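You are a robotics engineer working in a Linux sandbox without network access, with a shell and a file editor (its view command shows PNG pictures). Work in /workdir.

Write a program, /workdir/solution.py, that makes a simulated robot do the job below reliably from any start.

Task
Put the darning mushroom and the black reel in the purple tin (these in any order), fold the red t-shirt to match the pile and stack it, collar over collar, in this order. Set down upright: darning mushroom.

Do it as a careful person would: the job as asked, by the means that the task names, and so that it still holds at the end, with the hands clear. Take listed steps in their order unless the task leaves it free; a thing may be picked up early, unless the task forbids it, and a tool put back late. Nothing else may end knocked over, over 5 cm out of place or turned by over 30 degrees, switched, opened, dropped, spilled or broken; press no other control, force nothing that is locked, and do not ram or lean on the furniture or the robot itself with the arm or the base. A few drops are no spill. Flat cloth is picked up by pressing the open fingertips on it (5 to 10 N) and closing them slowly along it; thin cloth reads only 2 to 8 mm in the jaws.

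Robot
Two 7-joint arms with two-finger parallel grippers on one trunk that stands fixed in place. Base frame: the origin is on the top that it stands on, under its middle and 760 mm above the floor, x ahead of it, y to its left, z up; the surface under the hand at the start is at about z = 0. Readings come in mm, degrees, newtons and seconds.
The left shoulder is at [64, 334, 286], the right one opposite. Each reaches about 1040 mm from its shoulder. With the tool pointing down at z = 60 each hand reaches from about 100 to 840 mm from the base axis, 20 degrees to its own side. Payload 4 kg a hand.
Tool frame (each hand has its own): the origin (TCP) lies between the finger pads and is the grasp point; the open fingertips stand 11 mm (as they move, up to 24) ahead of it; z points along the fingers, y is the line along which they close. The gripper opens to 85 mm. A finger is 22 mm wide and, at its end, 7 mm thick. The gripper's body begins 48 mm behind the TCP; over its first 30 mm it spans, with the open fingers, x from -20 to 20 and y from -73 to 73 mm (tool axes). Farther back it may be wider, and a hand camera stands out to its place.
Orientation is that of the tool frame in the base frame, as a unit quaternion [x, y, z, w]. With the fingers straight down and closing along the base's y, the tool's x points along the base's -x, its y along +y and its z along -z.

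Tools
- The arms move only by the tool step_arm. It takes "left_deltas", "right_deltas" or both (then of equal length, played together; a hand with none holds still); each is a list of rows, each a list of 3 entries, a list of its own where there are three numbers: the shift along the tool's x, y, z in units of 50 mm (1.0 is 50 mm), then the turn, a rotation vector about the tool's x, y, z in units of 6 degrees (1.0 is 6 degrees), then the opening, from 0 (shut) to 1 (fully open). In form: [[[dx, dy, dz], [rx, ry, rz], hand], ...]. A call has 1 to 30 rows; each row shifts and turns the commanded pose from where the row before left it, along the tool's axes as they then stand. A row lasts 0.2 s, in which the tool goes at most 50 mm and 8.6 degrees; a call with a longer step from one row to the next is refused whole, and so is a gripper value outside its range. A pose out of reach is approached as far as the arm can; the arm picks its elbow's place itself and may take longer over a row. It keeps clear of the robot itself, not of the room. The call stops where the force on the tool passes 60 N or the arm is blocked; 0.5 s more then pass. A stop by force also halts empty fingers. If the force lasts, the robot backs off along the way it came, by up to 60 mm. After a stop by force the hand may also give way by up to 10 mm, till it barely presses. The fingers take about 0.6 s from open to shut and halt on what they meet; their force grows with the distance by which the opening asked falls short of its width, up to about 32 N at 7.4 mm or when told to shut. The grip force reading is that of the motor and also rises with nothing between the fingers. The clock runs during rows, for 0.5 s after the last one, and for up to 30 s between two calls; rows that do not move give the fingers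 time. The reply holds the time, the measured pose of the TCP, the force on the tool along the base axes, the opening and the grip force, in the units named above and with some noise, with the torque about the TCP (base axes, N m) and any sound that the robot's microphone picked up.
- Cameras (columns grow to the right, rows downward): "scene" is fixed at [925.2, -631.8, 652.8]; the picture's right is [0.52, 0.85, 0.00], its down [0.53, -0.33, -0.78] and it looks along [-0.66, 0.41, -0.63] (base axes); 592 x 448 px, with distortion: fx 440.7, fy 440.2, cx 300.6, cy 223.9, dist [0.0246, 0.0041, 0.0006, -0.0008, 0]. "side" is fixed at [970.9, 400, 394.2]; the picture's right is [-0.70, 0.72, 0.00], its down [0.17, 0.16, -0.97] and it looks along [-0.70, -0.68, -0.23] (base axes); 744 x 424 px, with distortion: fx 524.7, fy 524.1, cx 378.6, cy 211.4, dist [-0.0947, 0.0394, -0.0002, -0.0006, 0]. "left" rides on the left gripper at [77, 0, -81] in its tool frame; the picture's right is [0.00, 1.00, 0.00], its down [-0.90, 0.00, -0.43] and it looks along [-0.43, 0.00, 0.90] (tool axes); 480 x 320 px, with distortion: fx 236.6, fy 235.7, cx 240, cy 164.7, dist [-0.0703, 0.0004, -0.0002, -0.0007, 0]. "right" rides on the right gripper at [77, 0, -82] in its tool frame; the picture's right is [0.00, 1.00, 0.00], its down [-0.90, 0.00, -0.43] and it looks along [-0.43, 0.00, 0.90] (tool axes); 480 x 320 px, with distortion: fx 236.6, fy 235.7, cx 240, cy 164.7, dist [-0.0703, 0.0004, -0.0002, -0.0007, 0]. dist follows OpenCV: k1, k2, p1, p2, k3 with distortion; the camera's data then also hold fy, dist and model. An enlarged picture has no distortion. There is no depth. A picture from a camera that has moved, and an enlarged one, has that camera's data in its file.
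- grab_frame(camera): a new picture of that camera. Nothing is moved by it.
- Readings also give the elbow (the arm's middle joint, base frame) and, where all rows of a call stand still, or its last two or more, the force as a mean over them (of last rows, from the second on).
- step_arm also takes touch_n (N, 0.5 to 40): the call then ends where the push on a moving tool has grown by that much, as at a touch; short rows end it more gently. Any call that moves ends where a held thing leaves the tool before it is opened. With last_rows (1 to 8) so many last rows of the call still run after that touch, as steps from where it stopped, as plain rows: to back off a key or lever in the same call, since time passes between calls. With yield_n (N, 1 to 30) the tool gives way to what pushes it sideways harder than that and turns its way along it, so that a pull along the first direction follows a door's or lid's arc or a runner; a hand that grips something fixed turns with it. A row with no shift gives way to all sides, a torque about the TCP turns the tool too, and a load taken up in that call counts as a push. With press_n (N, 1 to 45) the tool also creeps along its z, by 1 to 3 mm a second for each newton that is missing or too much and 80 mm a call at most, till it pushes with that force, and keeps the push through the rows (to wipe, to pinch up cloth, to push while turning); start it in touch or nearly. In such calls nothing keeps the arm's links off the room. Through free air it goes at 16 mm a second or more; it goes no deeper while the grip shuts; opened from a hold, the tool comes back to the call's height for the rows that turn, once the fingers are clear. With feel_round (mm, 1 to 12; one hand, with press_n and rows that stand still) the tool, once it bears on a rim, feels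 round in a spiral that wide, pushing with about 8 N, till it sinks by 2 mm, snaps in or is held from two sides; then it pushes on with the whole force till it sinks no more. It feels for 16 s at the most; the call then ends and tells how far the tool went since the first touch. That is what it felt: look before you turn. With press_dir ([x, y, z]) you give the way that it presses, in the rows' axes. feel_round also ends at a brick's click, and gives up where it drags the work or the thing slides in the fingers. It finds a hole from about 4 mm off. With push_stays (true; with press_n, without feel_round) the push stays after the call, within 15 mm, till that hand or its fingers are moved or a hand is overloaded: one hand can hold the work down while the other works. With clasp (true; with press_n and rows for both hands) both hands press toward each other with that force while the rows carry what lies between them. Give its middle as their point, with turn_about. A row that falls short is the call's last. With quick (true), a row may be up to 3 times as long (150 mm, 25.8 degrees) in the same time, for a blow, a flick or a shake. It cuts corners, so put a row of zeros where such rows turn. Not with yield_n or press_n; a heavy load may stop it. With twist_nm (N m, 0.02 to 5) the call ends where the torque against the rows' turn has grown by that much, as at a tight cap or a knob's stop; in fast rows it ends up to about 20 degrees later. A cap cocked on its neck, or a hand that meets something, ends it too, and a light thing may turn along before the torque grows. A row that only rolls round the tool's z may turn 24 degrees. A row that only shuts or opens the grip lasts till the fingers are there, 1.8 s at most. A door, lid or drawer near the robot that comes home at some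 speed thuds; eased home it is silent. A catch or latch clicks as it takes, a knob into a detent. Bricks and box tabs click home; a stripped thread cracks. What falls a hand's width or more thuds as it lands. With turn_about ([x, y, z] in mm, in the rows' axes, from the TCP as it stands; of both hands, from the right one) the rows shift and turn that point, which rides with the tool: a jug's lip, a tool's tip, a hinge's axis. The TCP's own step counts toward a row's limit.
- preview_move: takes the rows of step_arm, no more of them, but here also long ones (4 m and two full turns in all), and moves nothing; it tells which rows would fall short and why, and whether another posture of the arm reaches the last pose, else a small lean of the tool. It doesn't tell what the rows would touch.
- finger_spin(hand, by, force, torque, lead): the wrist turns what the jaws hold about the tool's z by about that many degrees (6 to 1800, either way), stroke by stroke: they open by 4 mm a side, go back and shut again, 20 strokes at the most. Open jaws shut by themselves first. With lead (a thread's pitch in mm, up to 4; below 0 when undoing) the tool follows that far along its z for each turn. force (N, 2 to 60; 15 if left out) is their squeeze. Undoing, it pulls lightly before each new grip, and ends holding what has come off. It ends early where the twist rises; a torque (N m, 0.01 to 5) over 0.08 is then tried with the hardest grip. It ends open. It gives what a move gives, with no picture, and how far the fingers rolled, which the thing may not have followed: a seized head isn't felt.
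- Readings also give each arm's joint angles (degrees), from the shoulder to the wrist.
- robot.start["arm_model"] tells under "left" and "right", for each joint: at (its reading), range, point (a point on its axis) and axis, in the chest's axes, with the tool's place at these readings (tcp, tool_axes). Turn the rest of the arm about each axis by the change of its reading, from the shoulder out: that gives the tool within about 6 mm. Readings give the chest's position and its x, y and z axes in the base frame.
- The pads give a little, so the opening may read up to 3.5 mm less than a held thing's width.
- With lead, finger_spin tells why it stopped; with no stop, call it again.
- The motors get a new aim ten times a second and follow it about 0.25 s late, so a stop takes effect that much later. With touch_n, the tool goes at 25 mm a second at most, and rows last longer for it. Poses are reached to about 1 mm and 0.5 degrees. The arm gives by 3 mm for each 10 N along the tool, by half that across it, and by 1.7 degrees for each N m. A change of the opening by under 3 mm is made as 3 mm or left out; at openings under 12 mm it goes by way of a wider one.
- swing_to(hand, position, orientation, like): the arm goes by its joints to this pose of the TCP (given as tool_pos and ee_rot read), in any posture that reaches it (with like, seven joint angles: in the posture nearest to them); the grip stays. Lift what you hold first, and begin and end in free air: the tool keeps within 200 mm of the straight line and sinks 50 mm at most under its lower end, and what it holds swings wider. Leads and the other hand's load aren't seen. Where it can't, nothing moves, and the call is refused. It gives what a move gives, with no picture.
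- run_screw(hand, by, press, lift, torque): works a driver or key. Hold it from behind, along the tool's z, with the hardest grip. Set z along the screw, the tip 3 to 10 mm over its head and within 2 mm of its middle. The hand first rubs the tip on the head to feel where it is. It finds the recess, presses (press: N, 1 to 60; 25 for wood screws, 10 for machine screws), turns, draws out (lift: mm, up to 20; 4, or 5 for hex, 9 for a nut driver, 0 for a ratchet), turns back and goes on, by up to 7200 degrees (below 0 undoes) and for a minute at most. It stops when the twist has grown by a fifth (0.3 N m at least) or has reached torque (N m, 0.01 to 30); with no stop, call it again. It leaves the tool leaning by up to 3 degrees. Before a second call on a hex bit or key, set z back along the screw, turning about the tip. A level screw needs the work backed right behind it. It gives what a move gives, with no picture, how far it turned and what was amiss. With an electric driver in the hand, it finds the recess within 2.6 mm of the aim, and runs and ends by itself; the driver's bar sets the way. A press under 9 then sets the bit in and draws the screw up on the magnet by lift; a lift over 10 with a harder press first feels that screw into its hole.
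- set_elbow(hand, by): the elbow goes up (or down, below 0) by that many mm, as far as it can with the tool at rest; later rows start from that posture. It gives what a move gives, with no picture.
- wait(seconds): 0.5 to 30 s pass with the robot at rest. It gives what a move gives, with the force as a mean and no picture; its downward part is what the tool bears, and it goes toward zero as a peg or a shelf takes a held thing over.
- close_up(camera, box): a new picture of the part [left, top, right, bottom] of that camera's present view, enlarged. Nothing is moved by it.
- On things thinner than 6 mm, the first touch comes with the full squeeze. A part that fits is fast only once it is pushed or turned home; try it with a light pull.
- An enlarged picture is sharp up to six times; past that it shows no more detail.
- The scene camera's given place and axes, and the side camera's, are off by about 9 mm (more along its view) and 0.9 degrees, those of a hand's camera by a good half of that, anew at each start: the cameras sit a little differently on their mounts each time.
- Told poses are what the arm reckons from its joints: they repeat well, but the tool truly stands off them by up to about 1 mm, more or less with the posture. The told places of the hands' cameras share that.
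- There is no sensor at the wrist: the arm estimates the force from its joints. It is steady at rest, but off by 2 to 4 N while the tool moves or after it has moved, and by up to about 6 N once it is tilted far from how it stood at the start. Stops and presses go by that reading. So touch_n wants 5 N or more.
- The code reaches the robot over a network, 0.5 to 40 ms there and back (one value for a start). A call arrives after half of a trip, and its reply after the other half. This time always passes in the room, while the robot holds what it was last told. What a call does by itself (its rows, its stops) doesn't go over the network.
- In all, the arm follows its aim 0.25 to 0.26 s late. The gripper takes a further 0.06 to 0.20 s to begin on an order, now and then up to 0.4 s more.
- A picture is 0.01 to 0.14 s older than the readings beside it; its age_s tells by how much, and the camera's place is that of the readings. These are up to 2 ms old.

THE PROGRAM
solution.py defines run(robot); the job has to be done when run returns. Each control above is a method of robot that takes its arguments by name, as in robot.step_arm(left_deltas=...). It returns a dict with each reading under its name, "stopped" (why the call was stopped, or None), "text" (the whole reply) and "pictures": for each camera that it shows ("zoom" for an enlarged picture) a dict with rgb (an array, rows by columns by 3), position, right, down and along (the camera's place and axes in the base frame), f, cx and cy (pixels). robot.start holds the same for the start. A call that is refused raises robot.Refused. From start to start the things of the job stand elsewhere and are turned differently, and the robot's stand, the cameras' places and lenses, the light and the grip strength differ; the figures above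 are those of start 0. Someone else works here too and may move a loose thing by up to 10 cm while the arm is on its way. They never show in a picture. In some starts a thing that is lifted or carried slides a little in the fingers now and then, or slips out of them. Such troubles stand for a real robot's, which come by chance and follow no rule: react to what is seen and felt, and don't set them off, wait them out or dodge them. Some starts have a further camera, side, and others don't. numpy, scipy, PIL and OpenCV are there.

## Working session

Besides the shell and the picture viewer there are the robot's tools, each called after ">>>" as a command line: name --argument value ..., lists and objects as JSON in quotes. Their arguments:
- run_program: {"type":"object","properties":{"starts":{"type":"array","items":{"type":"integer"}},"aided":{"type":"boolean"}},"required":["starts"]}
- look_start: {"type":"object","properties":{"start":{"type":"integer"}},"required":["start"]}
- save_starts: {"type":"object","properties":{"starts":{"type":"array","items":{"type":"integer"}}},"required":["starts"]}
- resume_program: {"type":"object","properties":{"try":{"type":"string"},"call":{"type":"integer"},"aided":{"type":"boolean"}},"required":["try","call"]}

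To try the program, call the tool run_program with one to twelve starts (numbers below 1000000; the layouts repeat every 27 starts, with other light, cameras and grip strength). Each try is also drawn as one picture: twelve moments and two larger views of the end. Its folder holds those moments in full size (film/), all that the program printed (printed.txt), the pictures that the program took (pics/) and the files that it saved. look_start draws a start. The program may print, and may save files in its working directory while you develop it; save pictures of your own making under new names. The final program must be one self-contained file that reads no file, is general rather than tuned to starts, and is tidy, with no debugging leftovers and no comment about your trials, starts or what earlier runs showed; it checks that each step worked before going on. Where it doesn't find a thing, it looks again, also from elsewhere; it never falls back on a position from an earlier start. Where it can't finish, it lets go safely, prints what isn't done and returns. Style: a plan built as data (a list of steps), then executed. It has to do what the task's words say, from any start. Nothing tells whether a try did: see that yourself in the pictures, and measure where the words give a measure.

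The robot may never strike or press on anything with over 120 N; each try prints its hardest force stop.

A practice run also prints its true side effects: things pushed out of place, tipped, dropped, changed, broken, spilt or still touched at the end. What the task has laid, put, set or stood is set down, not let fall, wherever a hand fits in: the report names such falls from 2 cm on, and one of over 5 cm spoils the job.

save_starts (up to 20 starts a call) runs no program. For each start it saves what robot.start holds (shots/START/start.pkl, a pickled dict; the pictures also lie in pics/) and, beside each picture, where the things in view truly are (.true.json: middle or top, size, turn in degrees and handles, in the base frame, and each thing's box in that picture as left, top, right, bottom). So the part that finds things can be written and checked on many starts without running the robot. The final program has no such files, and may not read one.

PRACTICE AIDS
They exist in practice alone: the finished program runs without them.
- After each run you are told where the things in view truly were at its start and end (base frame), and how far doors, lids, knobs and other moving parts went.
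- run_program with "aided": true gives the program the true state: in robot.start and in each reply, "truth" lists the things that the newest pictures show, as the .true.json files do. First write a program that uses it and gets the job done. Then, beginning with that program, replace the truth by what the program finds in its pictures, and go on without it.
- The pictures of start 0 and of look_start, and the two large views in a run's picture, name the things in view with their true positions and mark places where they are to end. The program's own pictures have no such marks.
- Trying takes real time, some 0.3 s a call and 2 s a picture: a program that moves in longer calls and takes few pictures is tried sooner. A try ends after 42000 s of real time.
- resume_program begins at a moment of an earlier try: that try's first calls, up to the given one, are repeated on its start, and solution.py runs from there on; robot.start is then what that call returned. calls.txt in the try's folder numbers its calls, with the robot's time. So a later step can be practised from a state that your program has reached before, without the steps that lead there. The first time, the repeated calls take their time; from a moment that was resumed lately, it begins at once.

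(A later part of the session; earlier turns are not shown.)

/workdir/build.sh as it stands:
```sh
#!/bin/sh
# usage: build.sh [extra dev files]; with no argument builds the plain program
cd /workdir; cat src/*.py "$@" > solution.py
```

```bash
cd /workdir; cat dev/hooks.py dev/x1.py dev/mock.py dev/see.py dev/mont.py dev/common.py; ls runs mock shots | head -80
```

```text
# ================================================================ development hooks
import builtins, pickle, time, traceback
MOCK = globals().get("MOCK", False)
DEV = dict(n=0, tag="start", job=None, truth=None, t0=time.time(), time=0)
np.set_printoptions(precision=0, suppress=True, linewidth=250)
def log(*a):
    with open("log.txt", "a") as f: builtins.print(*a, file=f)
def ints(v): return np.rint(np.asarray(v, float)).astype(int).tolist()
def print(*a): log("##", *a); builtins.print(*a)
class Spy:
    def __init__(s, robot): s.r = robot; s.start = robot.start; s.Refused = robot.Refused
    def step_arm(s, **kw):
        t = time.time(); r = s.r.step_arm(**kw); arms = DEV["job"].arms; DEV["time"] = r["time"]
        n = len(kw.get("left_deltas") or kw.get("right_deltas")); parts = []
        for h in HANDS:
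            if h + "_deltas" in kw:
                parts.append(f"{h[0]} {ints(arms.pose[h][:6])} e{norm(tcp_of(arms.pose[h]) - r[h + '_tool_pos']):.0f} F{ints(r[h + '_ft_force'])} g{r[h + '_finger_gap']} j{ints(r[h + '_joint angles'])}".replace(", ", " "))
        log(f"  . {DEV['tag']} t={r['time']} n{n} [{time.time() - t:.0f}s]", " | ".join(parts))
        for l in r["text"].split("\n"):
            if l and not l.startswith(("left_", "right_", "time", "chest")) and "joints allow" not in l: log("  !", l[:260])
        return r
    def keep(s, r, key, name):
        p = dict(r["pictures"][key]); p["truth"] = r.get("truth"); p["time"] = DEV["time"]
        if DEV["job"]: p["pose"] = {h: moved(DEV["job"].arms.now(h), gap=DEV["job"].arms.gap(h)) for h in HANDS}
        DEV["file"] = f"p{DEV['n']:03d}_{DEV['tag']}_{name}.pkl"
        pickle.dump(p, open(DEV["file"], "wb")); DEV["n"] += 1
        for t in r.get("truth") or []:
            if "centre" in t or "own_corners" in t: DEV.setdefault("things", {})[t["name"]] = t
        return r
    def grab_frame(s, camera): return s.keep(s.r.grab_frame(camera=camera), camera, camera)
    def close_up(s, camera, box): return s.keep(s.r.close_up(camera=camera, box=box), "zoom", "z" + camera)
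def snap(*cams):
    for c in cams:
        if c in DEV["spy"].start["pictures"] and not MOCK: DEV["spy"].grab_frame(c)
def hook(cls, name, tag=None, before=None, after=None):
    f = getattr(cls, name)
    def g(*a, **k):
        old = DEV["tag"]; DEV["tag"] = tag or old; t = time.process_time()
        try:
            if before: before(*a, **k)
            r = f(*a, **k); DEV["cpu"] = time.process_time() - t
            if after: after(r, *a, **k)
            return r
        except Trouble as e:
            if tag: log("  trouble in", name, e)
            raise
        finally: DEV["tag"] = old
    setattr(cls, name, g)
def true(name): return DEV.get("things", {}).get(name, {})
def shirt_truth():
    t = true("red t-shirt")
    return np.array(t["own_corners"] + [t["neck"]], float) if t else None
def true_face():
    C = shirt_truth()
    if C is None: return 0
    cross = lambda a, b, c: (b[0] - a[0]) * (c[1] - a[1]) - (b[1] - a[1]) * (c[0] - a[0])
    return int(np.sign(sum(cross(C[0], C[i], C[i + 1]) for i in (1, 2)) + cross(C[2], C[4], C[3]))) * (1 if MOCK else FACE_SIGN)
FACE_SIGN = 1
def note(**kw): pickle.dump(kw, open(DEV["file"][:-4] + ".note", "wb"))
def after_look(c, shirt, *a):
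    C = shirt_truth(); note(outline=c.outline)
    log(f"LOOK {DEV['file']} t={DEV['time']} wall={time.time() - DEV['t0']:.0f} spread {c.spread:.2f} truth", None if C is None else ints(C), true("red t-shirt").get("lies_open"), true("red t-shirt").get("top_z"))
hook(Job, "__init__", after=lambda r, job, robot: DEV.update(job=job))
def after_desk(r, d, eyes):
    log("DESK", ints(d.pile.origin), ints(heading(d.pile.axis)), ints(d.pile_size), "true", true("folded yellow t-shirt").get("centre"), true("folded yellow t-shirt").get("yaw"), "places", len(d.places))
    pickle.dump(dict(corner=d.sheet.corner, clear=d.clearances.astype("f2"), pile=(d.pile.origin, d.pile.axis), size=d.pile_size, places=d.places), open("desk.note", "wb"))
hook(Desk, "__init__", "desk", after=after_desk)
hook(Desk, "find_pile", "pile")
hook(Tin, "look_for", "things")
hook(Tin, "approach", "approach")
hook(Tin, "stow", "stow")
hook(Tin, "track", after=lambda r, tin, v: log("TIN", DEV["file"], ints(tin.frame.origin), ints(heading(tin.frame.axis)), "true", true("purple tin").get("centre"), true("purple tin").get("yaw")))
hook(Thing, "find", after=lambda r, t, *a: log("FIND", DEV["file"], t.name, ints(r[0]), round(float(r[1]), 2), "true", true(t.name).get("centre"), true(t.name).get("tilt")))
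hook(Shirt, "look", "look", after=after_look)
hook(Cloth, "fit_pattern", after=lambda r, c: log("FIT", ints(r[0].origin), ints(heading(r[0].axis)), round(r[1], 2), list(c.corners(r[0])), "flat", c.lies_flat(r[0]), "foldcost", round(float(DEV["job"].shirt.spreader.placer.folding_cost(r[0])), 1)))
def after_face(r, shirt, frame):
    note(frame=(frame.origin, frame.axis), face=true_face()); log("FACE", DEV["file"], r, "true", true_face())
hook(Shirt, "face", "face", after=after_face)
hook(ClothHands, "choose", after=lambda m, *a: log("CHOSE", m and f"cost {m.cost:.1f} span {m.span:.0f} " + " ".join(f"{h} {ints(o.spot)} in {ints(heading(o.inward))} -> {ints(m.path[-1][h][:3])}" for h, o in m.holds.items()) + f" stroke {ints(heading(m.stroke))}", f"cpu {DEV['cpu']:.1f}"))
hook(ClothHands, "correction", after=lambda r, s, hand, hold, cloth: (note(spot=hold.spot + r, inward=hold.inward, outline=cloth.outline + r), log("CORR", DEV["file"], ints(r))))
hook(ClothHands, "pinch", "pinch", after=lambda r, s, move, c: snap(*move.holds))
hook(ClothHands, "stretch", "stretch", after=lambda r, s, span: log("STRETCH", ints(span), "->", ints(r)))
hook(ClothHands, "perform", "carry")
hook(ClothHands, "let_go", "letgo", before=lambda s, hands, stroke: snap("scene", *hands), after=lambda r, s, hands, stroke: snap(*hands))
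hook(Job, "let_go", "recover", before=lambda job: snap("scene", "side"))
for _n in ("drags", "untanglings", "relayings"): hook(Spreader, _n, before=lambda *a, _n=_n: log("TRY", _n))
for _n in ("fold_side", "fold_hem", "stack"): hook(Shirt, _n, before=lambda s, *a, _n=_n: log("STEP", _n, *a))
_run = run
def run(robot):
    DEV["spy"] = Spy(robot)
    if "setup" in globals(): setup(robot)
    try: _run(DEV["spy"])
    except Exception: log(traceback.format_exc()); builtins.print(traceback.format_exc()[-600:])
    DEV["tag"] = "end"; snap("scene", "side"); log("END t", DEV["time"], "wall", round(time.time() - DEV["t0"]))
def shows_front(view, frame): return true_face() == -1
"""Local stand-in: IK arms, a crude cloth without self-collision, and flat-shaded pictures."""
import sys,os,json,glob,time,pickle,numpy as np,cv2
sys.path.insert(0,'/workdir/dev')
from common import load,proj
from kin import Arm
from scipy.spatial.transform import Rotation as Rot
from scipy.spatial import Delaunay
HALF=np.array([(0,155),(260,155),(243,191),(305,245),(365,162),(408,57),(394,28),(388,0)],float); POLY=np.r_[HALF,HALF[-2::-1]*[1,-1]]
def R2(a): a=np.radians(a); return np.array([[np.cos(a),-np.sin(a)],[np.sin(a),np.cos(a)]])
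class Cloth:
    def __init__(s,centre,rng,state):
        P=[]
        for a,b in zip(POLY,np.roll(POLY,-1,0)):
            n=max(1,round(np.linalg.norm(b-a)/22)); P+=[a+(b-a)*k/n for k in range(n)]
        c=POLY.astype('f4')
        P+=[(u,v+(i%2)*11) for i,u in enumerate(np.arange(0,410,19.)) for v in np.arange(-250,250,22.) if cv2.pointPolygonTest(c,(u,v+(i%2)*11),True)>12]
        s.uv=P=np.array(P); T=Delaunay(P).simplices; s.T=T=T[[cv2.pointPolygonTest(c,tuple(P[t].mean(0)),True)>0.5 for t in T]]
        E=np.unique(np.sort(np.r_[T[:,:2],T[:,1:],T[:,::2]],1),axis=0); s.groups=[]; E=list(map(tuple,E))
        while E:
            used=set(); g=[]; rest=[]
            for e in E:
                if e[0] in used or e[1] in used: rest.append(e)
                else: g.append(e); used|=set(e)
            g=np.array(g); s.groups.append((g[:,0],g[:,1],np.linalg.norm(P[g[:,0]]-P[g[:,1]],axis=1))); E=rest
        s.idx=[np.linalg.norm(P-k,axis=1).argmin() for k in((0,155),(0,-155),(305,-245),(305,245),(388,0))]
        X=P-[200,0]
        if state=='heap':
            for k in range(4):
                X=X-X.mean(0); n=R2(rng.uniform(0,360))[0]; d=X@n-rng.uniform(15,50); X=X-2*np.maximum(d,0)[:,None]*n
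            X=X-X.mean(0)
        else: X=(X*[1,state[1]])@R2(state[0]).T
        s.X=np.c_[X+centre,np.zeros(len(X))]; s.pins={}
    def step(s,tips,ground):
        if not s.pins: return
        X=s.X; w=np.ones(len(X))
        for h,(i,o) in s.pins.items(): X[i]=tips[h]+o; w[i]=0
        for it in range(3):
            old=X.copy(); g=ground(X); X[:,2]=np.where(w>0,np.maximum(X[:,2]-5,np.minimum(g,X[:,2]+3)),X[:,2])
            for k in range(4):
                for h,(i,o) in s.pins.items():
                    d=X-X[i[0]]; L=np.linalg.norm(d,axis=1)+1e-9; m=np.linalg.norm(s.uv-s.uv[i[0]],axis=1)*1.03+8
                    X-=d*(np.maximum(L-m,0)/L*w)[:,None]
                ww=w*np.where(X[:,2]<=g+.5,.25,1)
                for a,b,L0 in s.groups:
                    d=X[b]-X[a]; L=np.linalg.norm(d,axis=1)+1e-9; e=L-L0; e=np.where((e<0)&(ww[a]+ww[b]<.6),e*.05,np.where(e<0,e*.8,e))
                    c=d*(e/L/(ww[a]+ww[b]+1e-9))[:,None]; X[a]+=c*ww[a,None]; X[b]-=c*ww[b,None]
                X[:,2]=np.where(w>0,np.maximum(X[:,2],np.minimum(g,old[:,2]+3)),X[:,2])
            st=(X[:,2]<=g+.5)&(w>0); m=np.linalg.norm(X[st,:2]-old[st,:2],axis=1)+1e-9
            X[st,:2]=old[st,:2]+(X[st,:2]-old[st,:2])*(np.maximum(m-.8,0)/m)[:,None]
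class Mock:
    class Refused(Exception): pass
    def __init__(s,i,state='heap',seed=0):
        s.start=load(i); s.st={k:v for k,v in s.start.items() if k not in('pictures',)}; s.st['pictures']={}
        s.arm={h:Arm(s.start,h) for h in('left','right')}; s.q={h:s.arm[h].q0.copy() for h in s.arm}; s.t=0; s.calls=0
        s.cmd={h:(np.array(s.st[h+'_tool_pos'],float),Rot.from_quat(s.st[h+'_ee_rot'])) for h in s.arm}; s.gap={h:85. for h in s.arm}
        T={}
        for j in ([i,1] if i in(1,2,5,6,7,10,16,21,22,23) else [i] if i==11 else [i,0,4,8,9,13,14,3]):
          for f in glob.glob(f'/workdir/shots/{j}/pics/*.true.json'):
            for t in json.load(open(f))['things']:
                if 'centre' in t: T.setdefault(t['name'],t)
        s.T=T; s.lay='A' if i in(1,2,5,6,7,10,16,21,22,23) else 'C' if i==11 else 'B'
        s.D={'A':(np.eye(2),np.zeros(2)),'C':(np.eye(2),np.array([0,-200.])),'B':(R2(45),np.array([353,-495.]))}[s.lay]
        s.obj={n:np.array(T[n]['centre'][:2]+[9.]) for n in('darning mushroom','black reel')}; s.held={}
        s.cloth=Cloth(np.array(T['red t-shirt']['centre'][:2]),np.random.default_rng(seed+i),state)
        s.mount={}
        for h in s.arm:
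            p=s.start['pictures'][h]; R=s.cmd[h][1].as_matrix()
            s.mount[h]=(np.array(p['position'])-s.cmd[h][0])@R,np.array([p[k] for k in('right','down','along')])@R
        s.worst=dict(short=0,near=1e9)
    def toD(s,P): return (P[...,:2]-s.D[1])@s.D[0]
    def ground(s,X):
        p=s.T['folded yellow t-shirt']; l=(X[:,:2]-p['centre'][:2])@R2(p['yaw'])
        return np.where((np.abs(l)<[95,115]).all(1),51.,np.where(s.toD(X)[:,0]>556,-700.,0))
    def step_arm(s,left_deltas=None,right_deltas=None,touch_n=None):
        rows={h:r for h,r in(('left',left_deltas),('right',right_deltas)) if r}; n=len(next(iter(rows.values()))); assert n<=30 and all(len(r)==n for r in rows.values())
        txt=''; stopped=None; s.calls+=1
        tipof=lambda h:s.cmd[h][0]+s.cmd[h][1].apply([0,0,24])
        for k in range(n):
            t0={h:tipof(h) for h in s.arm}
            for h,r in rows.items():
                d,w,g=r[k]; assert np.linalg.norm(d)<=1 and np.linalg.norm(w)*6<=8.6 and 0<=g<=1
                p,R=s.cmd[h]; p=p+R.apply(np.array(d)*50); R=R*Rot.from_rotvec(np.array(w)*6,degrees=True); s.cmd[h]=p,R
                s.q[h],e,a=s.arm[h].ik(p,R.as_matrix(),s.q[h],5)
                if e>4 or a>2: txt+=f'{h} {k} short {e:.0f} {a:.0f} q{np.degrees(s.q[h]).astype(int)}; '; s.worst['short']=max(s.worst['short'],e)
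                old,s.gap[h]=s.gap[h],g*85; tip=tipof(h)
                if old>=1>s.gap[h]:
                    for nme,o in s.obj.items():
                        if np.linalg.norm(o[:2]-p[:2])<12 and p[2]<o[2]+64: s.held[h]=nme,R.inv().apply(o-p)
                    X=s.cloth.X; dd=np.linalg.norm(X[:,:2]-tip[:2],axis=1); i=np.argsort(dd); i=i[dd[i]<max(13,min(dd.min()+.1,17))]
                    if h not in s.held and len(i) and tip[2]<s.ground(tip[None])[0]+22:
                        i=i[:1] if np.ptp(s.cloth.uv[i],axis=0).max()<30 else i; s.cloth.pins[h]=i,(X[i]-tip)*[1,1,0]*.5
                if s.gap[h]>10:
                    if h in s.held and s.gap[h]>30: s.held.pop(h)
                    if s.cloth.pins.pop(h,None) and not s.cloth.pins: s.cloth.X[:,2]=np.maximum(s.ground(s.cloth.X),np.minimum(0,s.cloth.X[:,2]))
                if h in s.held:
                    nme,o=s.held[h]; s.obj[nme]=p+R.apply(o)
                    if touch_n and s.obj[nme][2]<13: stopped='touch'
            m=max(1,int(max(np.linalg.norm(tipof(h)-t0[h]) for h in s.arm)/9))
            for j in range(m): s.cloth.step({h:t0[h]+(tipof(h)-t0[h])*(j+1)/m for h in s.arm},s.ground)
            if touch_n and len(s.cloth.pins)==2:
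                a,b=(s.cloth.uv[s.cloth.pins[h][0]] for h in s.arm)
                if np.linalg.norm(tipof('left')-tipof('right'))>np.linalg.norm(a[:,None]-b,axis=-1).min()+8: stopped='touch'
            L=[]
            for h in s.arm:
                x,X,P,A=s.arm[h].fk(s.q[h]); c=[P[1],P[3],P[5],x-60*X[:,2]]; L.append(np.concatenate([np.linspace(a,b,10) for a,b in zip(c,c[1:])]))
            near=np.linalg.norm(L[0][:,None]-L[1],axis=-1).min(); s.worst['near']=min(s.worst['near'],near)
            if near<115: txt+=f'row {k} arms {near:.0f}; '
            s.t+=.2
            if stopped: break
        for h in s.arm:
            x,X,P,_=s.arm[h].fk(s.q[h]); s.st[h+'_tool_pos']=list(x); s.st[h+'_ee_rot']=list(Rot.from_matrix(X).as_quat()); s.st[h+'_joint angles']=list(np.degrees(s.q[h])); s.st[h+'_elbow']=list(P[3])
            s.st[h+'_finger_gap']=max(round(s.gap[h],1),3.5*(h in s.cloth.pins),{'darning mushroom':17,'black reel':23}[s.held[h][0]] if h in s.held else 0)
        s.t+=.5; s.st['time']=round(s.t,1); s.st['text']=txt[:200]; s.st['stopped']=stopped; return dict(s.st)
    def cam(s,c):
        p=dict(s.start['pictures'][c])
        if c in s.arm:
            R=Rot.from_quat(s.st[c+'_ee_rot']).as_matrix(); p['position']=s.st[c+'_tool_pos']+R@s.mount[c][0]
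            p['right'],p['down'],p['along']=s.mount[c][1]@R.T
        return p
    def render(s,p):
        H,W=p['rgb'].shape[:2]; u,v=np.meshgrid(np.arange(W),np.arange(H)); K=np.array([[p['f'],0,p['cx']],[0,p.get('fy',p['f']),p['cy']],[0,0,1]])
        f=cv2.undistortPoints(np.stack([u,v],-1).reshape(-1,1,2).astype('f4'),K,np.array(p.get('dist',[0]*5),float))[:,0]
        r=np.c_[f,np.ones(len(f))]@np.array([p[k] for k in('right','down','along')]); G=s.toD(p['position']+r*(-p['position'][2]/np.minimum(r[:,2],-.01))[:,None])
        im=np.zeros((H*W,3),'u1'); im[:]=(100,96,88); im[(G[:,0]<290)&(G[:,1]>-430)]=(75,48,10); im[(G[:,0]>556)|(G[:,0]<-350)]=(90,95,100); im=im.reshape(H,W,3)
        def poly(P,col):
            uv,z=proj({**p,'dist':None},P)
            if z.min()>20 and (np.abs(uv-[W/2,H/2]).max(1)<[W*.8]).any():
                if (np.abs(uv-[W/2,H/2]).max()<W): uv=proj(p,P)[0]
                cv2.fillConvexPoly(im,cv2.convexHull((uv*16).astype('i4')),col,shift=4)
        def box(c,size,yaw,z0,z1,col): poly(np.array([np.r_[c[:2]+R2(yaw)@(np.array(size[:2])*[a,b]/2),z] for a in(1,-1) for b in(1,-1) for z in(z0,z1)]),col)
        def cyl(c,r0,r1,z0,z1,col): poly(np.array([np.r_[c[:2]+R2(a)[0]*r,z] for a in range(0,360,20) for r,z in((r0,z0),(r1,z1))]),col)
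        B=lambda x,y:s.D[0]@[x,y]+s.D[1]; a0=45*(s.lay=='B')
        box(B(431,-560),(260,240),a0,0,25,(40,70,130)); box(B(-190,-120),(220,500),a0,0,40,(60,110,100))
        for n,col in(('small work board',(70,70,70)),('white pile board',(150,150,150)),('folded yellow t-shirt',(145,125,52)),('purple tin',(50,26,76))):
            t=s.T[n]; box(np.array(t['centre']),t['size'],t['yaw'],*t['foot_top_z'],col)
        t=s.T['folded yellow t-shirt']; c=np.array(t['centre'][:2])+R2(t['yaw'])@[0,70]; box(c,(90,8),t['yaw'],51,51,(120,104,44))
        for b in((60,330),(60,-330),(0,0)): cyl(np.array(b),46,46,0,135,(120,120,120))
        o=s.obj['darning mushroom']; cyl(o,27,10,o[2]+3,o[2]+15,(125,99,70)); cyl(o,9,9,o[2],o[2]+64,(125,99,70)); o=s.obj['black reel']; cyl(o,12,12,o[2],o[2]+40,(28,28,28))
        X=s.cloth.X+[0,0,4]; uv,z=proj(p,X); ok=(z>30)&(np.abs(proj({**p,'dist':None},X)[0]-[W/2,H/2]).max(1)<W*.9)&(X[:,2]>-5)
        for t in s.cloth.T[ok[s.cloth.T].all(1)]:
            a=np.cross(X[t[1]]-X[t[0]],X[t[2]]-X[t[0]])[2]>0
            cv2.fillConvexPoly(im,(uv[t]*16).astype('i4'),(140,62,54) if a else (115,50,44),shift=4)
        return {**p,'rgb':im}
    def truth(s):
        C=s.cloth.X[s.cloth.idx].round().tolist()
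        return [dict(name='red t-shirt',own_corners=C[:4],neck=C[4],lies_open=0,top_z=0)]+[dict(name=n,centre=list(o.round()),tilt=0) for n,o in s.obj.items()]
    def grab_frame(s,camera): return dict(pictures={camera:s.render(s.cam(camera))},truth=s.truth())
    def close_up(s,camera,box):
        p=s.cam(camera); H,W=p['rgb'].shape[:2]; assert 0<=box[0]<box[2]<=W and 0<=box[1]<box[3]<=H; k=W/(box[2]-box[0])
        p.update(f=p['f']*k,cx=(p['cx']-box[0])*k,cy=(p['cy']-box[1])*k); p.pop('dist'); p.pop('fy')
        return dict(pictures={'zoom':s.render(p)},truth=s.truth())
if __name__=='__main__':
    i=int(sys.argv[1]); d=f'/workdir/mock/m_start{i}'; os.system(f'rm -rf {d}'); os.makedirs(d); os.chdir(d)
    import types; mod=types.ModuleType('sol'); sys.modules['sol']=mod; mod.MOCK=True
    exec(compile(open('/workdir/solution.py').read(),'/workdir/solution.py','exec'),mod.__dict__)
    m=Mock(i,eval(sys.argv[2]) if len(sys.argv)>2 else 'heap'); t=time.time(); mod.run(m); print('sim',round(m.t),'calls',m.calls,'wall',round(time.time()-t),m.worst)
"""see.py MMPERPX COLS glob...: top-down pictures in the desk frame, with notes and truth."""
import sys,pickle,glob,os,numpy as np,cv2
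from PIL import Image
from common import proj
HALF=np.array([(0,155),(260,155),(243,191),(305,245),(365,162),(408,57),(394,28),(388,0)],float); POLY=np.r_[HALF,HALF[-2::-1]*[1,-1]]
def one(f,s,box=(-20,620,-460,420)):
    p=pickle.load(open(f,'rb')); d=os.path.dirname(f); i=int(d.split('start')[1])%27
    a,o=(0,[0,0]) if i in(1,2,5,6,7,10,16,21,22,23) else (0,[0,-200]) if i==11 else (np.pi/4,[353,-495])
    R=np.array([[np.cos(a),-np.sin(a)],[np.sin(a),np.cos(a)]]); x0,x1,y0,y1=box
    Y,X=np.meshgrid(np.arange(y0,y1,s),np.arange(x0,x1,s)); G=np.stack([X,Y],-1)@R.T+o
    uv,z=proj(p,np.dstack([G,X*0+float(os.environ.get('Z',5))]).reshape(-1,3)); u0=proj({**p,'dist':None},np.dstack([G,X*0+5]).reshape(-1,3))[0]; uv[(z<10)|(np.abs(u0).max(1)>900)]=-9
    im=cv2.remap(p['rgb'],uv.reshape(X.shape+(2,)).astype('f4'),None,cv2.INTER_LINEAR); im=(255*(im/255.)**.72).astype('u1')
    px=lambda q:np.rint((((np.asarray(q,float)[...,:2]-o)@R)-[x0,y0])/s)[...,::-1].astype(np.int32)
    if os.path.exists(f[:-4]+'.note') and not os.environ.get('BARE'):
        n=pickle.load(open(f[:-4]+'.note','rb'))
        if 'frame' in n: O,A=n['frame']; cv2.polylines(im,[px(O+POLY@np.array([A,[-A[1],A[0]]]))],True,(0,255,255),1)
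        if 'spot' in n: cv2.line(im,px(n['spot']),px(n['spot']-40*n['inward']),(0,255,0),1)
    if 'desk' in f and os.path.exists(d+'/desk.note'):
        for q in pickle.load(open(d+'/desk.note','rb'))['places']: cv2.circle(im,px(q),1,(0,255,0),-1)
    for t in p.get('truth') or []:
        if t['name']=='red t-shirt' and 'own_corners' in t:
            for k,c in enumerate(t['own_corners']+[t['neck']]):
                q=px(c); cv2.circle(im,q,1,(0,255,0),-1); cv2.putText(im,'0123N'[k],(q[0]+3,q[1]),0,.4,(0,255,255),1)
    cv2.putText(im,d.split('start')[1]+' '+os.path.basename(f)[1:-4],(3,12),0,.42,(255,255,0),1); return im
def sheet(ims,cols):
    while len(ims)%cols: ims.append(ims[0]*0)
    Image.fromarray(np.vstack([np.hstack(ims[i:i+cols]) for i in range(0,len(ims),cols)])).save('/workdir/view/a.png')
if __name__=='__main__':
    box=eval(os.environ.get('BOX','(-20,620,-460,420)'))
    sheet([one(f,float(sys.argv[1]),box) for g in sys.argv[3:] for f in sorted(glob.glob(g))],int(sys.argv[2]))
import sys,pickle,glob,numpy as np,cv2
from PIL import Image
def mont(files,out,h=330,cols=4,gamma=.75):
    ims=[]
    for f in files:
        im=pickle.load(open(f,'rb'))['rgb'] if f.endswith('pkl') else np.array(Image.open(f).convert('RGB'))
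        im=(255*(im/255.)**gamma).astype('u1'); w=int(h*1.5)
        k=min(h/im.shape[0],w/im.shape[1]); im=cv2.resize(im,None,fx=k,fy=k,interpolation=cv2.INTER_AREA)
        o=np.zeros((h,w,3),'u1'); o[:im.shape[0],:im.shape[1]]=im[:h,:w]
        p=f.split('/'); cv2.putText(o,[x for x in p if 'start' in x][0].split('start')[1]+' '+p[-1][:-4],(3,14),0,.5,(255,255,0),1); ims.append(o)
    while len(ims)%cols: ims.append(ims[0]*0)
    Image.fromarray(np.vstack([np.hstack(ims[i:i+cols]) for i in range(0,len(ims),cols)])).save(out)
if __name__=='__main__':
    mont([f for g in sys.argv[3:] for f in sorted(glob.glob(g))],'/workdir/view/a.png',int(sys.argv[1]),int(sys.argv[2]))
import pickle,json,numpy as np,cv2
from PIL import Image
def load(i): return pickle.load(open(f'/workdir/shots/{i}/start.pkl','rb'))
def proj(p,P):
    P=np.asarray(P,float)-np.asarray(p['position'])
    z=P@p['along']; x=P@p['right']/z; y=P@p['down']/z
    d=p.get('dist')
    if d is not None:
        r2=x*x+y*y; k=1+d[0]*r2+d[1]*r2*r2+d[4]*r2**3
        x,y=x*k+2*d[2]*x*y+d[3]*(r2+2*x*x), y*k+d[2]*(r2+2*y*y)+2*d[3]*x*y
    return np.stack([x*p['f']+p['cx'],y*p.get('fy',p['f'])+p['cy']],-1),z
def ortho(p,x0,x1,y0,y1,s=2.,z=0):
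    xs=np.arange(x1,x0,-s); ys=np.arange(y1,y0,-s)
    X,Y=np.meshgrid(xs,ys,indexing='ij')
    P=np.stack([X,Y,np.full_like(X,z)],-1)
    uv,d=proj(p,P)
    Q=P-p['position']; r=np.hypot(Q@p['right'],Q@p['down'])/np.maximum(d,1e-3)
    uv[(d<=0)|(r>1.5)]=-10
    return cv2.remap(p['rgb'],uv[...,0].astype('f'),uv[...,1].astype('f'),cv2.INTER_LINEAR)
def grid(im,x0,x1,y0,y1,s):
    im=im.copy()
    for x in range(int(np.ceil(x0/100))*100,x1,100):
        r=int((x1-x)/s); im[min(r,im.shape[0]-1),::4]=255; cv2.putText(im,str(x),(0,r),0,.4,(255,255,0),1)
    for y in range(int(np.ceil(y0/100))*100,y1,100):
        c=int((y1-y)/s); im[::4,min(c,im.shape[1]-1)]=255; cv2.putText(im,str(y),(c,12),0,.4,(255,255,0),1)
    return im
mock:
m_start0
m_start1

runs:
003_start1
004_start1
005_start1
005_start16
005_start2
005_start6
006_start1
006_start10
006_start16
006_start2
006_start21
006_start22
006_start23
006_start5
006_start6
006_start7
007_start1
007_start10
007_start16
007_start2
007_start21
007_start22
007_start23
007_start5
007_start6
007_start7
008_start23
009_start16

shots:
0
1
10
11
12
13
14
15
16
17
18
19
2
20
21
22
23
24
25
26
3
4
5
6
7
8
9
```

```bash
cd /workdir; ./build.sh dev/hooks.py dev/x1.py; (OMP_NUM_THREADS=1 python3 dev/mock.py 1 "(-35,1)" > /tmp/m1.txt 2>&1 &  OMP_NUM_THREADS=1 python3 dev/mock.py 0 "(45,1)" > /tmp/m0.txt 2>&1; wait); cat /tmp/m1.txt /tmp/m0.txt; grep -v '^  \.' mock/m_start1/log.txt | cut -c1-220; echo; grep -v '^  \.' mock/m_start0/log.txt | cut -c1-220
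```

```text
all steps are done
sim 156 calls 76 wall 12 {'short': 0, 'near': np.float64(121.23127437967364)}
fold in its right side: a side of the shirt lies out of reach
fold in its right side: a side of the shirt lies out of reach
fold in its right side: a side of the shirt lies out of reach
fold in its right side: a side of the shirt lies out of reach
not done: fold in its right side; fold up its hem; stack it on the pile
sim 135 calls 77 wall 9 {'short': 0, 'near': np.float64(206.30929636004754)}
DESK [404, 280] 1 [231, 189] true None None places 723
TIN p007_things_right.pkl [184, 245] -90 true None None
FIND p007_things_right.pkl darning mushroom [159, 372] 0.65 true [np.float64(157.0), np.float64(375.0), np.float64(9.0)] 0
FIND p007_things_right.pkl black reel [223, 409] 0.96 true [np.float64(223.0), np.float64(410.0), np.float64(9.0)] 0
FIND p008_approach_right.pkl darning mushroom [157, 375] 0.93 true [np.float64(157.0), np.float64(375.0), np.float64(9.0)] 0
TIN p009_stow_right.pkl [186, 243] -90 true None None
FIND p010_stow_right.pkl darning mushroom [188, 210] 0.63 true [np.float64(186.0), np.float64(211.0), np.float64(12.0)] 0
FIND p011_things_left.pkl darning mushroom [256, 433] 0.03 true [np.float64(186.0), np.float64(211.0), np.float64(12.0)] 0
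FIND p011_things_left.pkl black reel [224, 409] 0.98 true [np.float64(223.0), np.float64(410.0), np.float64(9.0)] 0
FIND p012_approach_right.pkl black reel [223, 410] 0.96 true [np.float64(223.0), np.float64(410.0), np.float64(9.0)] 0
TIN p013_stow_right.pkl [186, 246] -90 true None None
FIND p014_stow_right.pkl black reel [186, 278] 0.85 true [np.float64(185.0), np.float64(278.0), np.float64(10.0)] 0
LOOK p018_look_right.pkl t=52.3 wall=4 spread 0.99 truth [[258, 121, 0], [80, -133, 0], [278, -382, 0], [560, 19, 0], [487, -229, 0]] 0 0
FIT [168, -7] -35 0.11 [('hem', 1), ('hem', -1), ('cuff', 1), ('cuff', -1)] flat True foldcost 0.2
FACE p019_face_zright.pkl 1 true 1
STEP fold_side 1
LOOK p023_look_right.pkl t=56.7 wall=5 spread 0.98 truth [[258, 121, 0], [80, -133, 0], [278, -382, 0], [560, 19, 0], [487, -229, 0]] 0 0
CHOSE cost 0.3 span 0 left [258, 95] in -125 -> [212, 28, 15] right [544, 1] in -125 -> [397, -209, 15] stroke -125 cpu 0.0
CORR p024_pinch_left.pkl [0, 1]
CORR p025_pinch_right.pkl [0, -4]
LOOK p029_look_right.pkl t=77.0 wall=7 spread 0.76 truth [[222, 46, 0], [80, -133, 0], [278, -382, 0], [410, -189, 0], [487, -229, 0]] 0 0
STEP fold_side -1
LOOK p032_look_right.pkl t=80.5 wall=7 spread 0.76 truth [[222, 46, 0], [80, -133, 0], [278, -382, 0], [410, -189, 0], [487, -229, 0]] 0 0
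CHOSE None cpu 0.0
CHOSE cost 0.0 span 0 left [106, -125] in 55 -> [150, -62, 14] stroke 55 cpu 0.0
CHOSE cost 0.2 span 0 left [292, -362] in 55 -> [436, -157, 14] stroke 55 cpu 0.0
CORR p033_pinch_left.pkl [0, 0]
CORR p034_pinch_left.pkl [-1, 11]
LOOK p037_look_left.pkl t=108.8 wall=9 spread 0.56 truth [[224, 45, 0], [130, -75, 0], [422, -167, 0], [410, -189, 0], [487, -229, 0]] 0 0
STEP fold_hem
LOOK p040_look_left.pkl t=112.1 wall=9 spread 0.55 truth [[224, 45, 0], [130, -75, 0], [422, -167, 0], [410, -189, 0], [487, -229, 0]] 0 0
CHOSE cost 15.9 span 0 left [218, 21] in -35 -> [453, -144, 33] right [152, -75] in -35 -> [385, -238, 27] stroke -35 cpu 0.0
CORR p041_pinch_left.pkl [0, 4]
CORR p042_pinch_right.pkl [-1, 2]
STEP stack
LOOK p048_look_right.pkl t=137.7 wall=11 spread 0.30 truth [[442, -118, 0], [376, -225, 0], [419, -170, 0], [410, -189, 0], [487, -229, 0]] 0 0
CHOSE cost 5.2 span 0 left [351, -72] in -35 -> [498, 340, 76] right [290, -171] in -35 -> [500, 224, 73] stroke 1 cpu 0.1
CORR p049_pinch_left.pkl [5, 13]
CORR p050_pinch_right.pkl [-6, 5]
LOOK p051_look_left.pkl t=155.8 wall=12 spread 0.21 truth [[367, 339, 51], [342, 198, 51], [301, 179, 0], [331, 297, 51], [280, 241, 0]] 0 0
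## all steps are done
END t 155.8 wall 12

DESK [441, -12] 46 [230, 190] true None None places 1049
TIN p007_things_left.pkl [312, -191] -45 true None None
FIND p007_things_left.pkl darning mushroom [200, -119] 0.95 true [np.float64(199.0), np.float64(-119.0), np.float64(9.0)] 0
FIND p007_things_left.pkl black reel [221, -47] 0.96 true [np.float64(221.0), np.float64(-47.0), np.float64(9.0)] 0
FIND p008_approach_left.pkl darning mushroom [199, -119] 0.93 true [np.float64(199.0), np.float64(-119.0), np.float64(9.0)] 0
TIN p009_stow_left.pkl [314, -193] -45 true None None
FIND p010_stow_left.pkl darning mushroom [336, -216] 0.9 true [np.float64(336.0), np.float64(-215.0), np.float64(13.0)] 0
FIND p011_things_left.pkl darning mushroom [222, 33] 0.03 true [np.float64(336.0), np.float64(-215.0), np.float64(13.0)] 0
FIND p011_things_left.pkl black reel [221, -47] 0.99 true [np.float64(221.0), np.float64(-47.0), np.float64(9.0)] 0
FIND p012_approach_left.pkl black reel [221, -47] 0.94 true [np.float64(221.0), np.float64(-47.0), np.float64(9.0)] 0
TIN p013_stow_left.pkl [338, -218] -45 true None None
FIND p014_stow_left.pkl black reel [360, -241] 0.95 true [np.float64(361.0), np.float64(-241.0), np.float64(13.0)] 0
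LOOK p017_look_right.pkl t=52.6 wall=4 spread 0.99 truth [[432, -394, 0], [651, -613, 0], [930, -461, 0], [584, -115, 0], [816, -229, 0]] 0 0
FIT [541, -504] 45 0.07 [('hem', 1), ('hem', -1), ('cuff', 1), ('cuff', -1)] flat True foldcost 4.7
FACE p018_face_zright.pkl 1 true 1
STEP fold_side 1
LOOK p021_look_right.pkl t=57.9 wall=5 spread 0.99 truth [[432, -394, 0], [651, -613, 0], [930, -461, 0], [584, -115, 0], [816, -229, 0]] 0 0
CHOSE None cpu 0.0
CHOSE cost 0.0 span 0 right [457, -398] in -45 -> [514, -454, 14] stroke -45 cpu 0.0
CHOSE cost 17.3 span 0 right [600, -134] in -45 -> [778, -312, 16] stroke -45 cpu 0.0
CORR p022_pinch_right.pkl [-1, 0]
CORR p023_pinch_right.pkl [1, -5]
LOOK p025_look_right.pkl t=86.9 wall=6 spread 0.76 truth [[491, -423, 0], [651, -613, 0], [930, -461, 0], [764, -294, 0], [816, -229, 0]] 0 0
STEP fold_side -1
LOOK p028_look_right.pkl t=90.2 wall=7 spread 0.76 truth [[491, -423, 0], [651, -613, 0], [930, -461, 0], [764, -294, 0], [816, -229, 0]] 0 0
CHOSE None cpu 0.0
CHOSE cost 0.0 span 0 right [648, -586] in 135 -> [594, -531, 14] stroke 135 cpu 0.0
CHOSE None cpu 0.0
CORR p029_pinch_right.pkl [0, -1]
## fold in its right side: a side of the shirt lies out of reach
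STEP fold_side -1
LOOK p033_look_right.pkl t=112.3 wall=8 spread 0.70 truth [[491, -423, 0], [606, -552, 0], [912, -465, 0], [765, -294, 0], [816, -229, 0]] 0 0
CHOSE None cpu 0.0
CHOSE None cpu 0.0
## fold in its right side: a side of the shirt lies out of reach
STEP fold_side -1
LOOK p037_look_right.pkl t=120.7 wall=9 spread 0.70 truth [[491, -423, 0], [606, -552, 0], [912, -465, 0], [765, -294, 0], [816, -229, 0]] 0 0
CHOSE None cpu 0.0
CHOSE None cpu 0.0
## fold in its right side: a side of the shirt lies out of reach
STEP fold_side -1
LOOK p041_look_right.pkl t=130.7 wall=9 spread 0.70 truth [[491, -423, 0], [606, -552, 0], [912, -465, 0], [765, -294, 0], [816, -229, 0]] 0 0
CHOSE None cpu 0.0
CHOSE None cpu 0.0
## fold in its right side: a side of the shirt lies out of reach
## not done: fold in its right side; fold up its hem; stack it on the pile
END t 134.7 wall 9
```

```bash
cd /workdir; python3 dev/mont.py 260 4 'mock/m_start0/p00[79]*pkl' 'mock/m_start0/p01[0134]*pkl' 'mock/m_start1/p04[19]*pkl'; grep -A22 'STEP fold_hem' mock/m_start1/log.txt | cut -c1-250
```

```text
STEP fold_hem
  . look t=109.9 n3 [0s] l [346 -83 248 -120 -7 -11] e0 F[0 0 0] g40.0 j[42 25 -7 83 -10 69 75]
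  . look t=111.0 n3 [0s] l [384 -84 246 -121 -16 -11] e0 F[0 0 0] g40.0 j[36 35 -7 69 -16 82 82]
  . look t=112.1 n3 [0s] l [356 -94 328 -120 -6 -11] e0 F[0 0 0] g40.0 j[44 25 -4 68 -11 83 73]
LOOK p040_look_left.pkl t=112.1 wall=9 spread 0.55 truth [[224, 45, 0], [130, -75, 0], [422, -167, 0], [410, -189, 0], [487, -229, 0]] 0 0
CHOSE cost 15.9 span 0 left [218, 21] in -35 -> [453, -144, 33] right [152, -75] in -35 -> [385, -238, 27] stroke -35 cpu 0.0
  . pinch t=118.6 n30 [0s] l [197 25 75 55 -13 -27] e0 F[0 0 0] g40.0 j[35 25 -1 140 -74 31 -20] | r [133 -68 71 55 1 -8] e0 F[0 0 0] g40.0 j[58 25 -25 127 19 39 -42]
CORR p041_pinch_left.pkl [0, 4]
CORR p042_pinch_right.pkl [-1, 2]
  . pinch t=119.9 n4 [0s] l [197 29 5 55 -13 -27] e0 F[0 0 0] g40.0 j[34 40 -2 142 -104 30 15] | r [132 -66 1 55 1 -8] e0 F[0 0 0] g40.0 j[67 35 -14 131 25 25 -47]
  . pinch t=121.4 n5 [0s] l [212 19 10 55 -13 -27] e0 F[0 0 0] g3.5 j[33 39 -3 139 -97 28 6] | r [147 -76 5 55 1 -8] e0 F[0 0 0] g3.5 j[65 34 -12 132 23 24 -42]
  . carry t=125.1 n16 [0s] l [453 -144 33 55 -28 -39] e0 F[0 0 0] g3.5 j[25 63 -4 71 -50 65 -52] | r [385 -238 27 55 -3 -5] e0 F[0 0 0] g3.5 j[21 32 3 121 3 31 33]
  . letgo t=127.4 n9 [0s] l [478 -161 103 55 -28 -39] e0 F[0 0 0] g30.0 j[26 60 -2 62 -48 73 -61] | r [410 -256 97 55 -3 -5] e0 F[0 0 0] g30.0 j[16 25 2 114 4 46 37]
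STEP stack
  . pile t=130.5 n13 [0s] l [410 229 291 97 -2 13] e0 F[0 0 0] g40.0 j[39 13 16 92 8 82 -121] | r [410 -256 150 55 -3 -5] e0 F[0 0 0] g30.0 j[16 20 0 110 4 55 37]
  . pile t=131.6 n3 [0s] l [402 235 291 97 -2 13] e0 F[0 0 0] g40.0 j[36 12 14 93 9 82 -122]
  . pile t=132.7 n3 [0s] l [402 234 371 97 -2 13] e0 F[0 0 0] g40.0 j[35 10 11 80 9 96 -120]
  . pile t=135.8 n13 [0s] l [372 241 285 6 21 6] e0 F[0 0 0] g40.0 j[34 -9 2 119 20 57 -48]
  . look t=137.7 n7 [0s] r [289 -167 252 53 8 10] e0 F[0 0 0] g40.0 j[22 -11 -6 124 -8 56 29]
LOOK p048_look_right.pkl t=137.7 wall=11 spread 0.30 truth [[442, -118, 0], [376, -225, 0], [419, -170, 0], [410, -189, 0], [487, -229, 0]] 0 0
CHOSE cost 5.2 span 0 left [351, -72] in -35 -> [498, 340, 76] right [290, -171] in -35 -> [500, 224, 73] stroke 1 cpu 0.1
  . pinch t=140.6 n12 [0s] l [331 -66 81 55 -12 -43] e0 F[0 0 0] g40.0 j[22 39 -7 120 -78 40 -11] | r [271 -163 75 55 9 -13] e0 F[0 0 0] g40.0 j[49 22 -9 132 31 37 -29]
CORR p049_pinch_left.pkl [5, 13]
```

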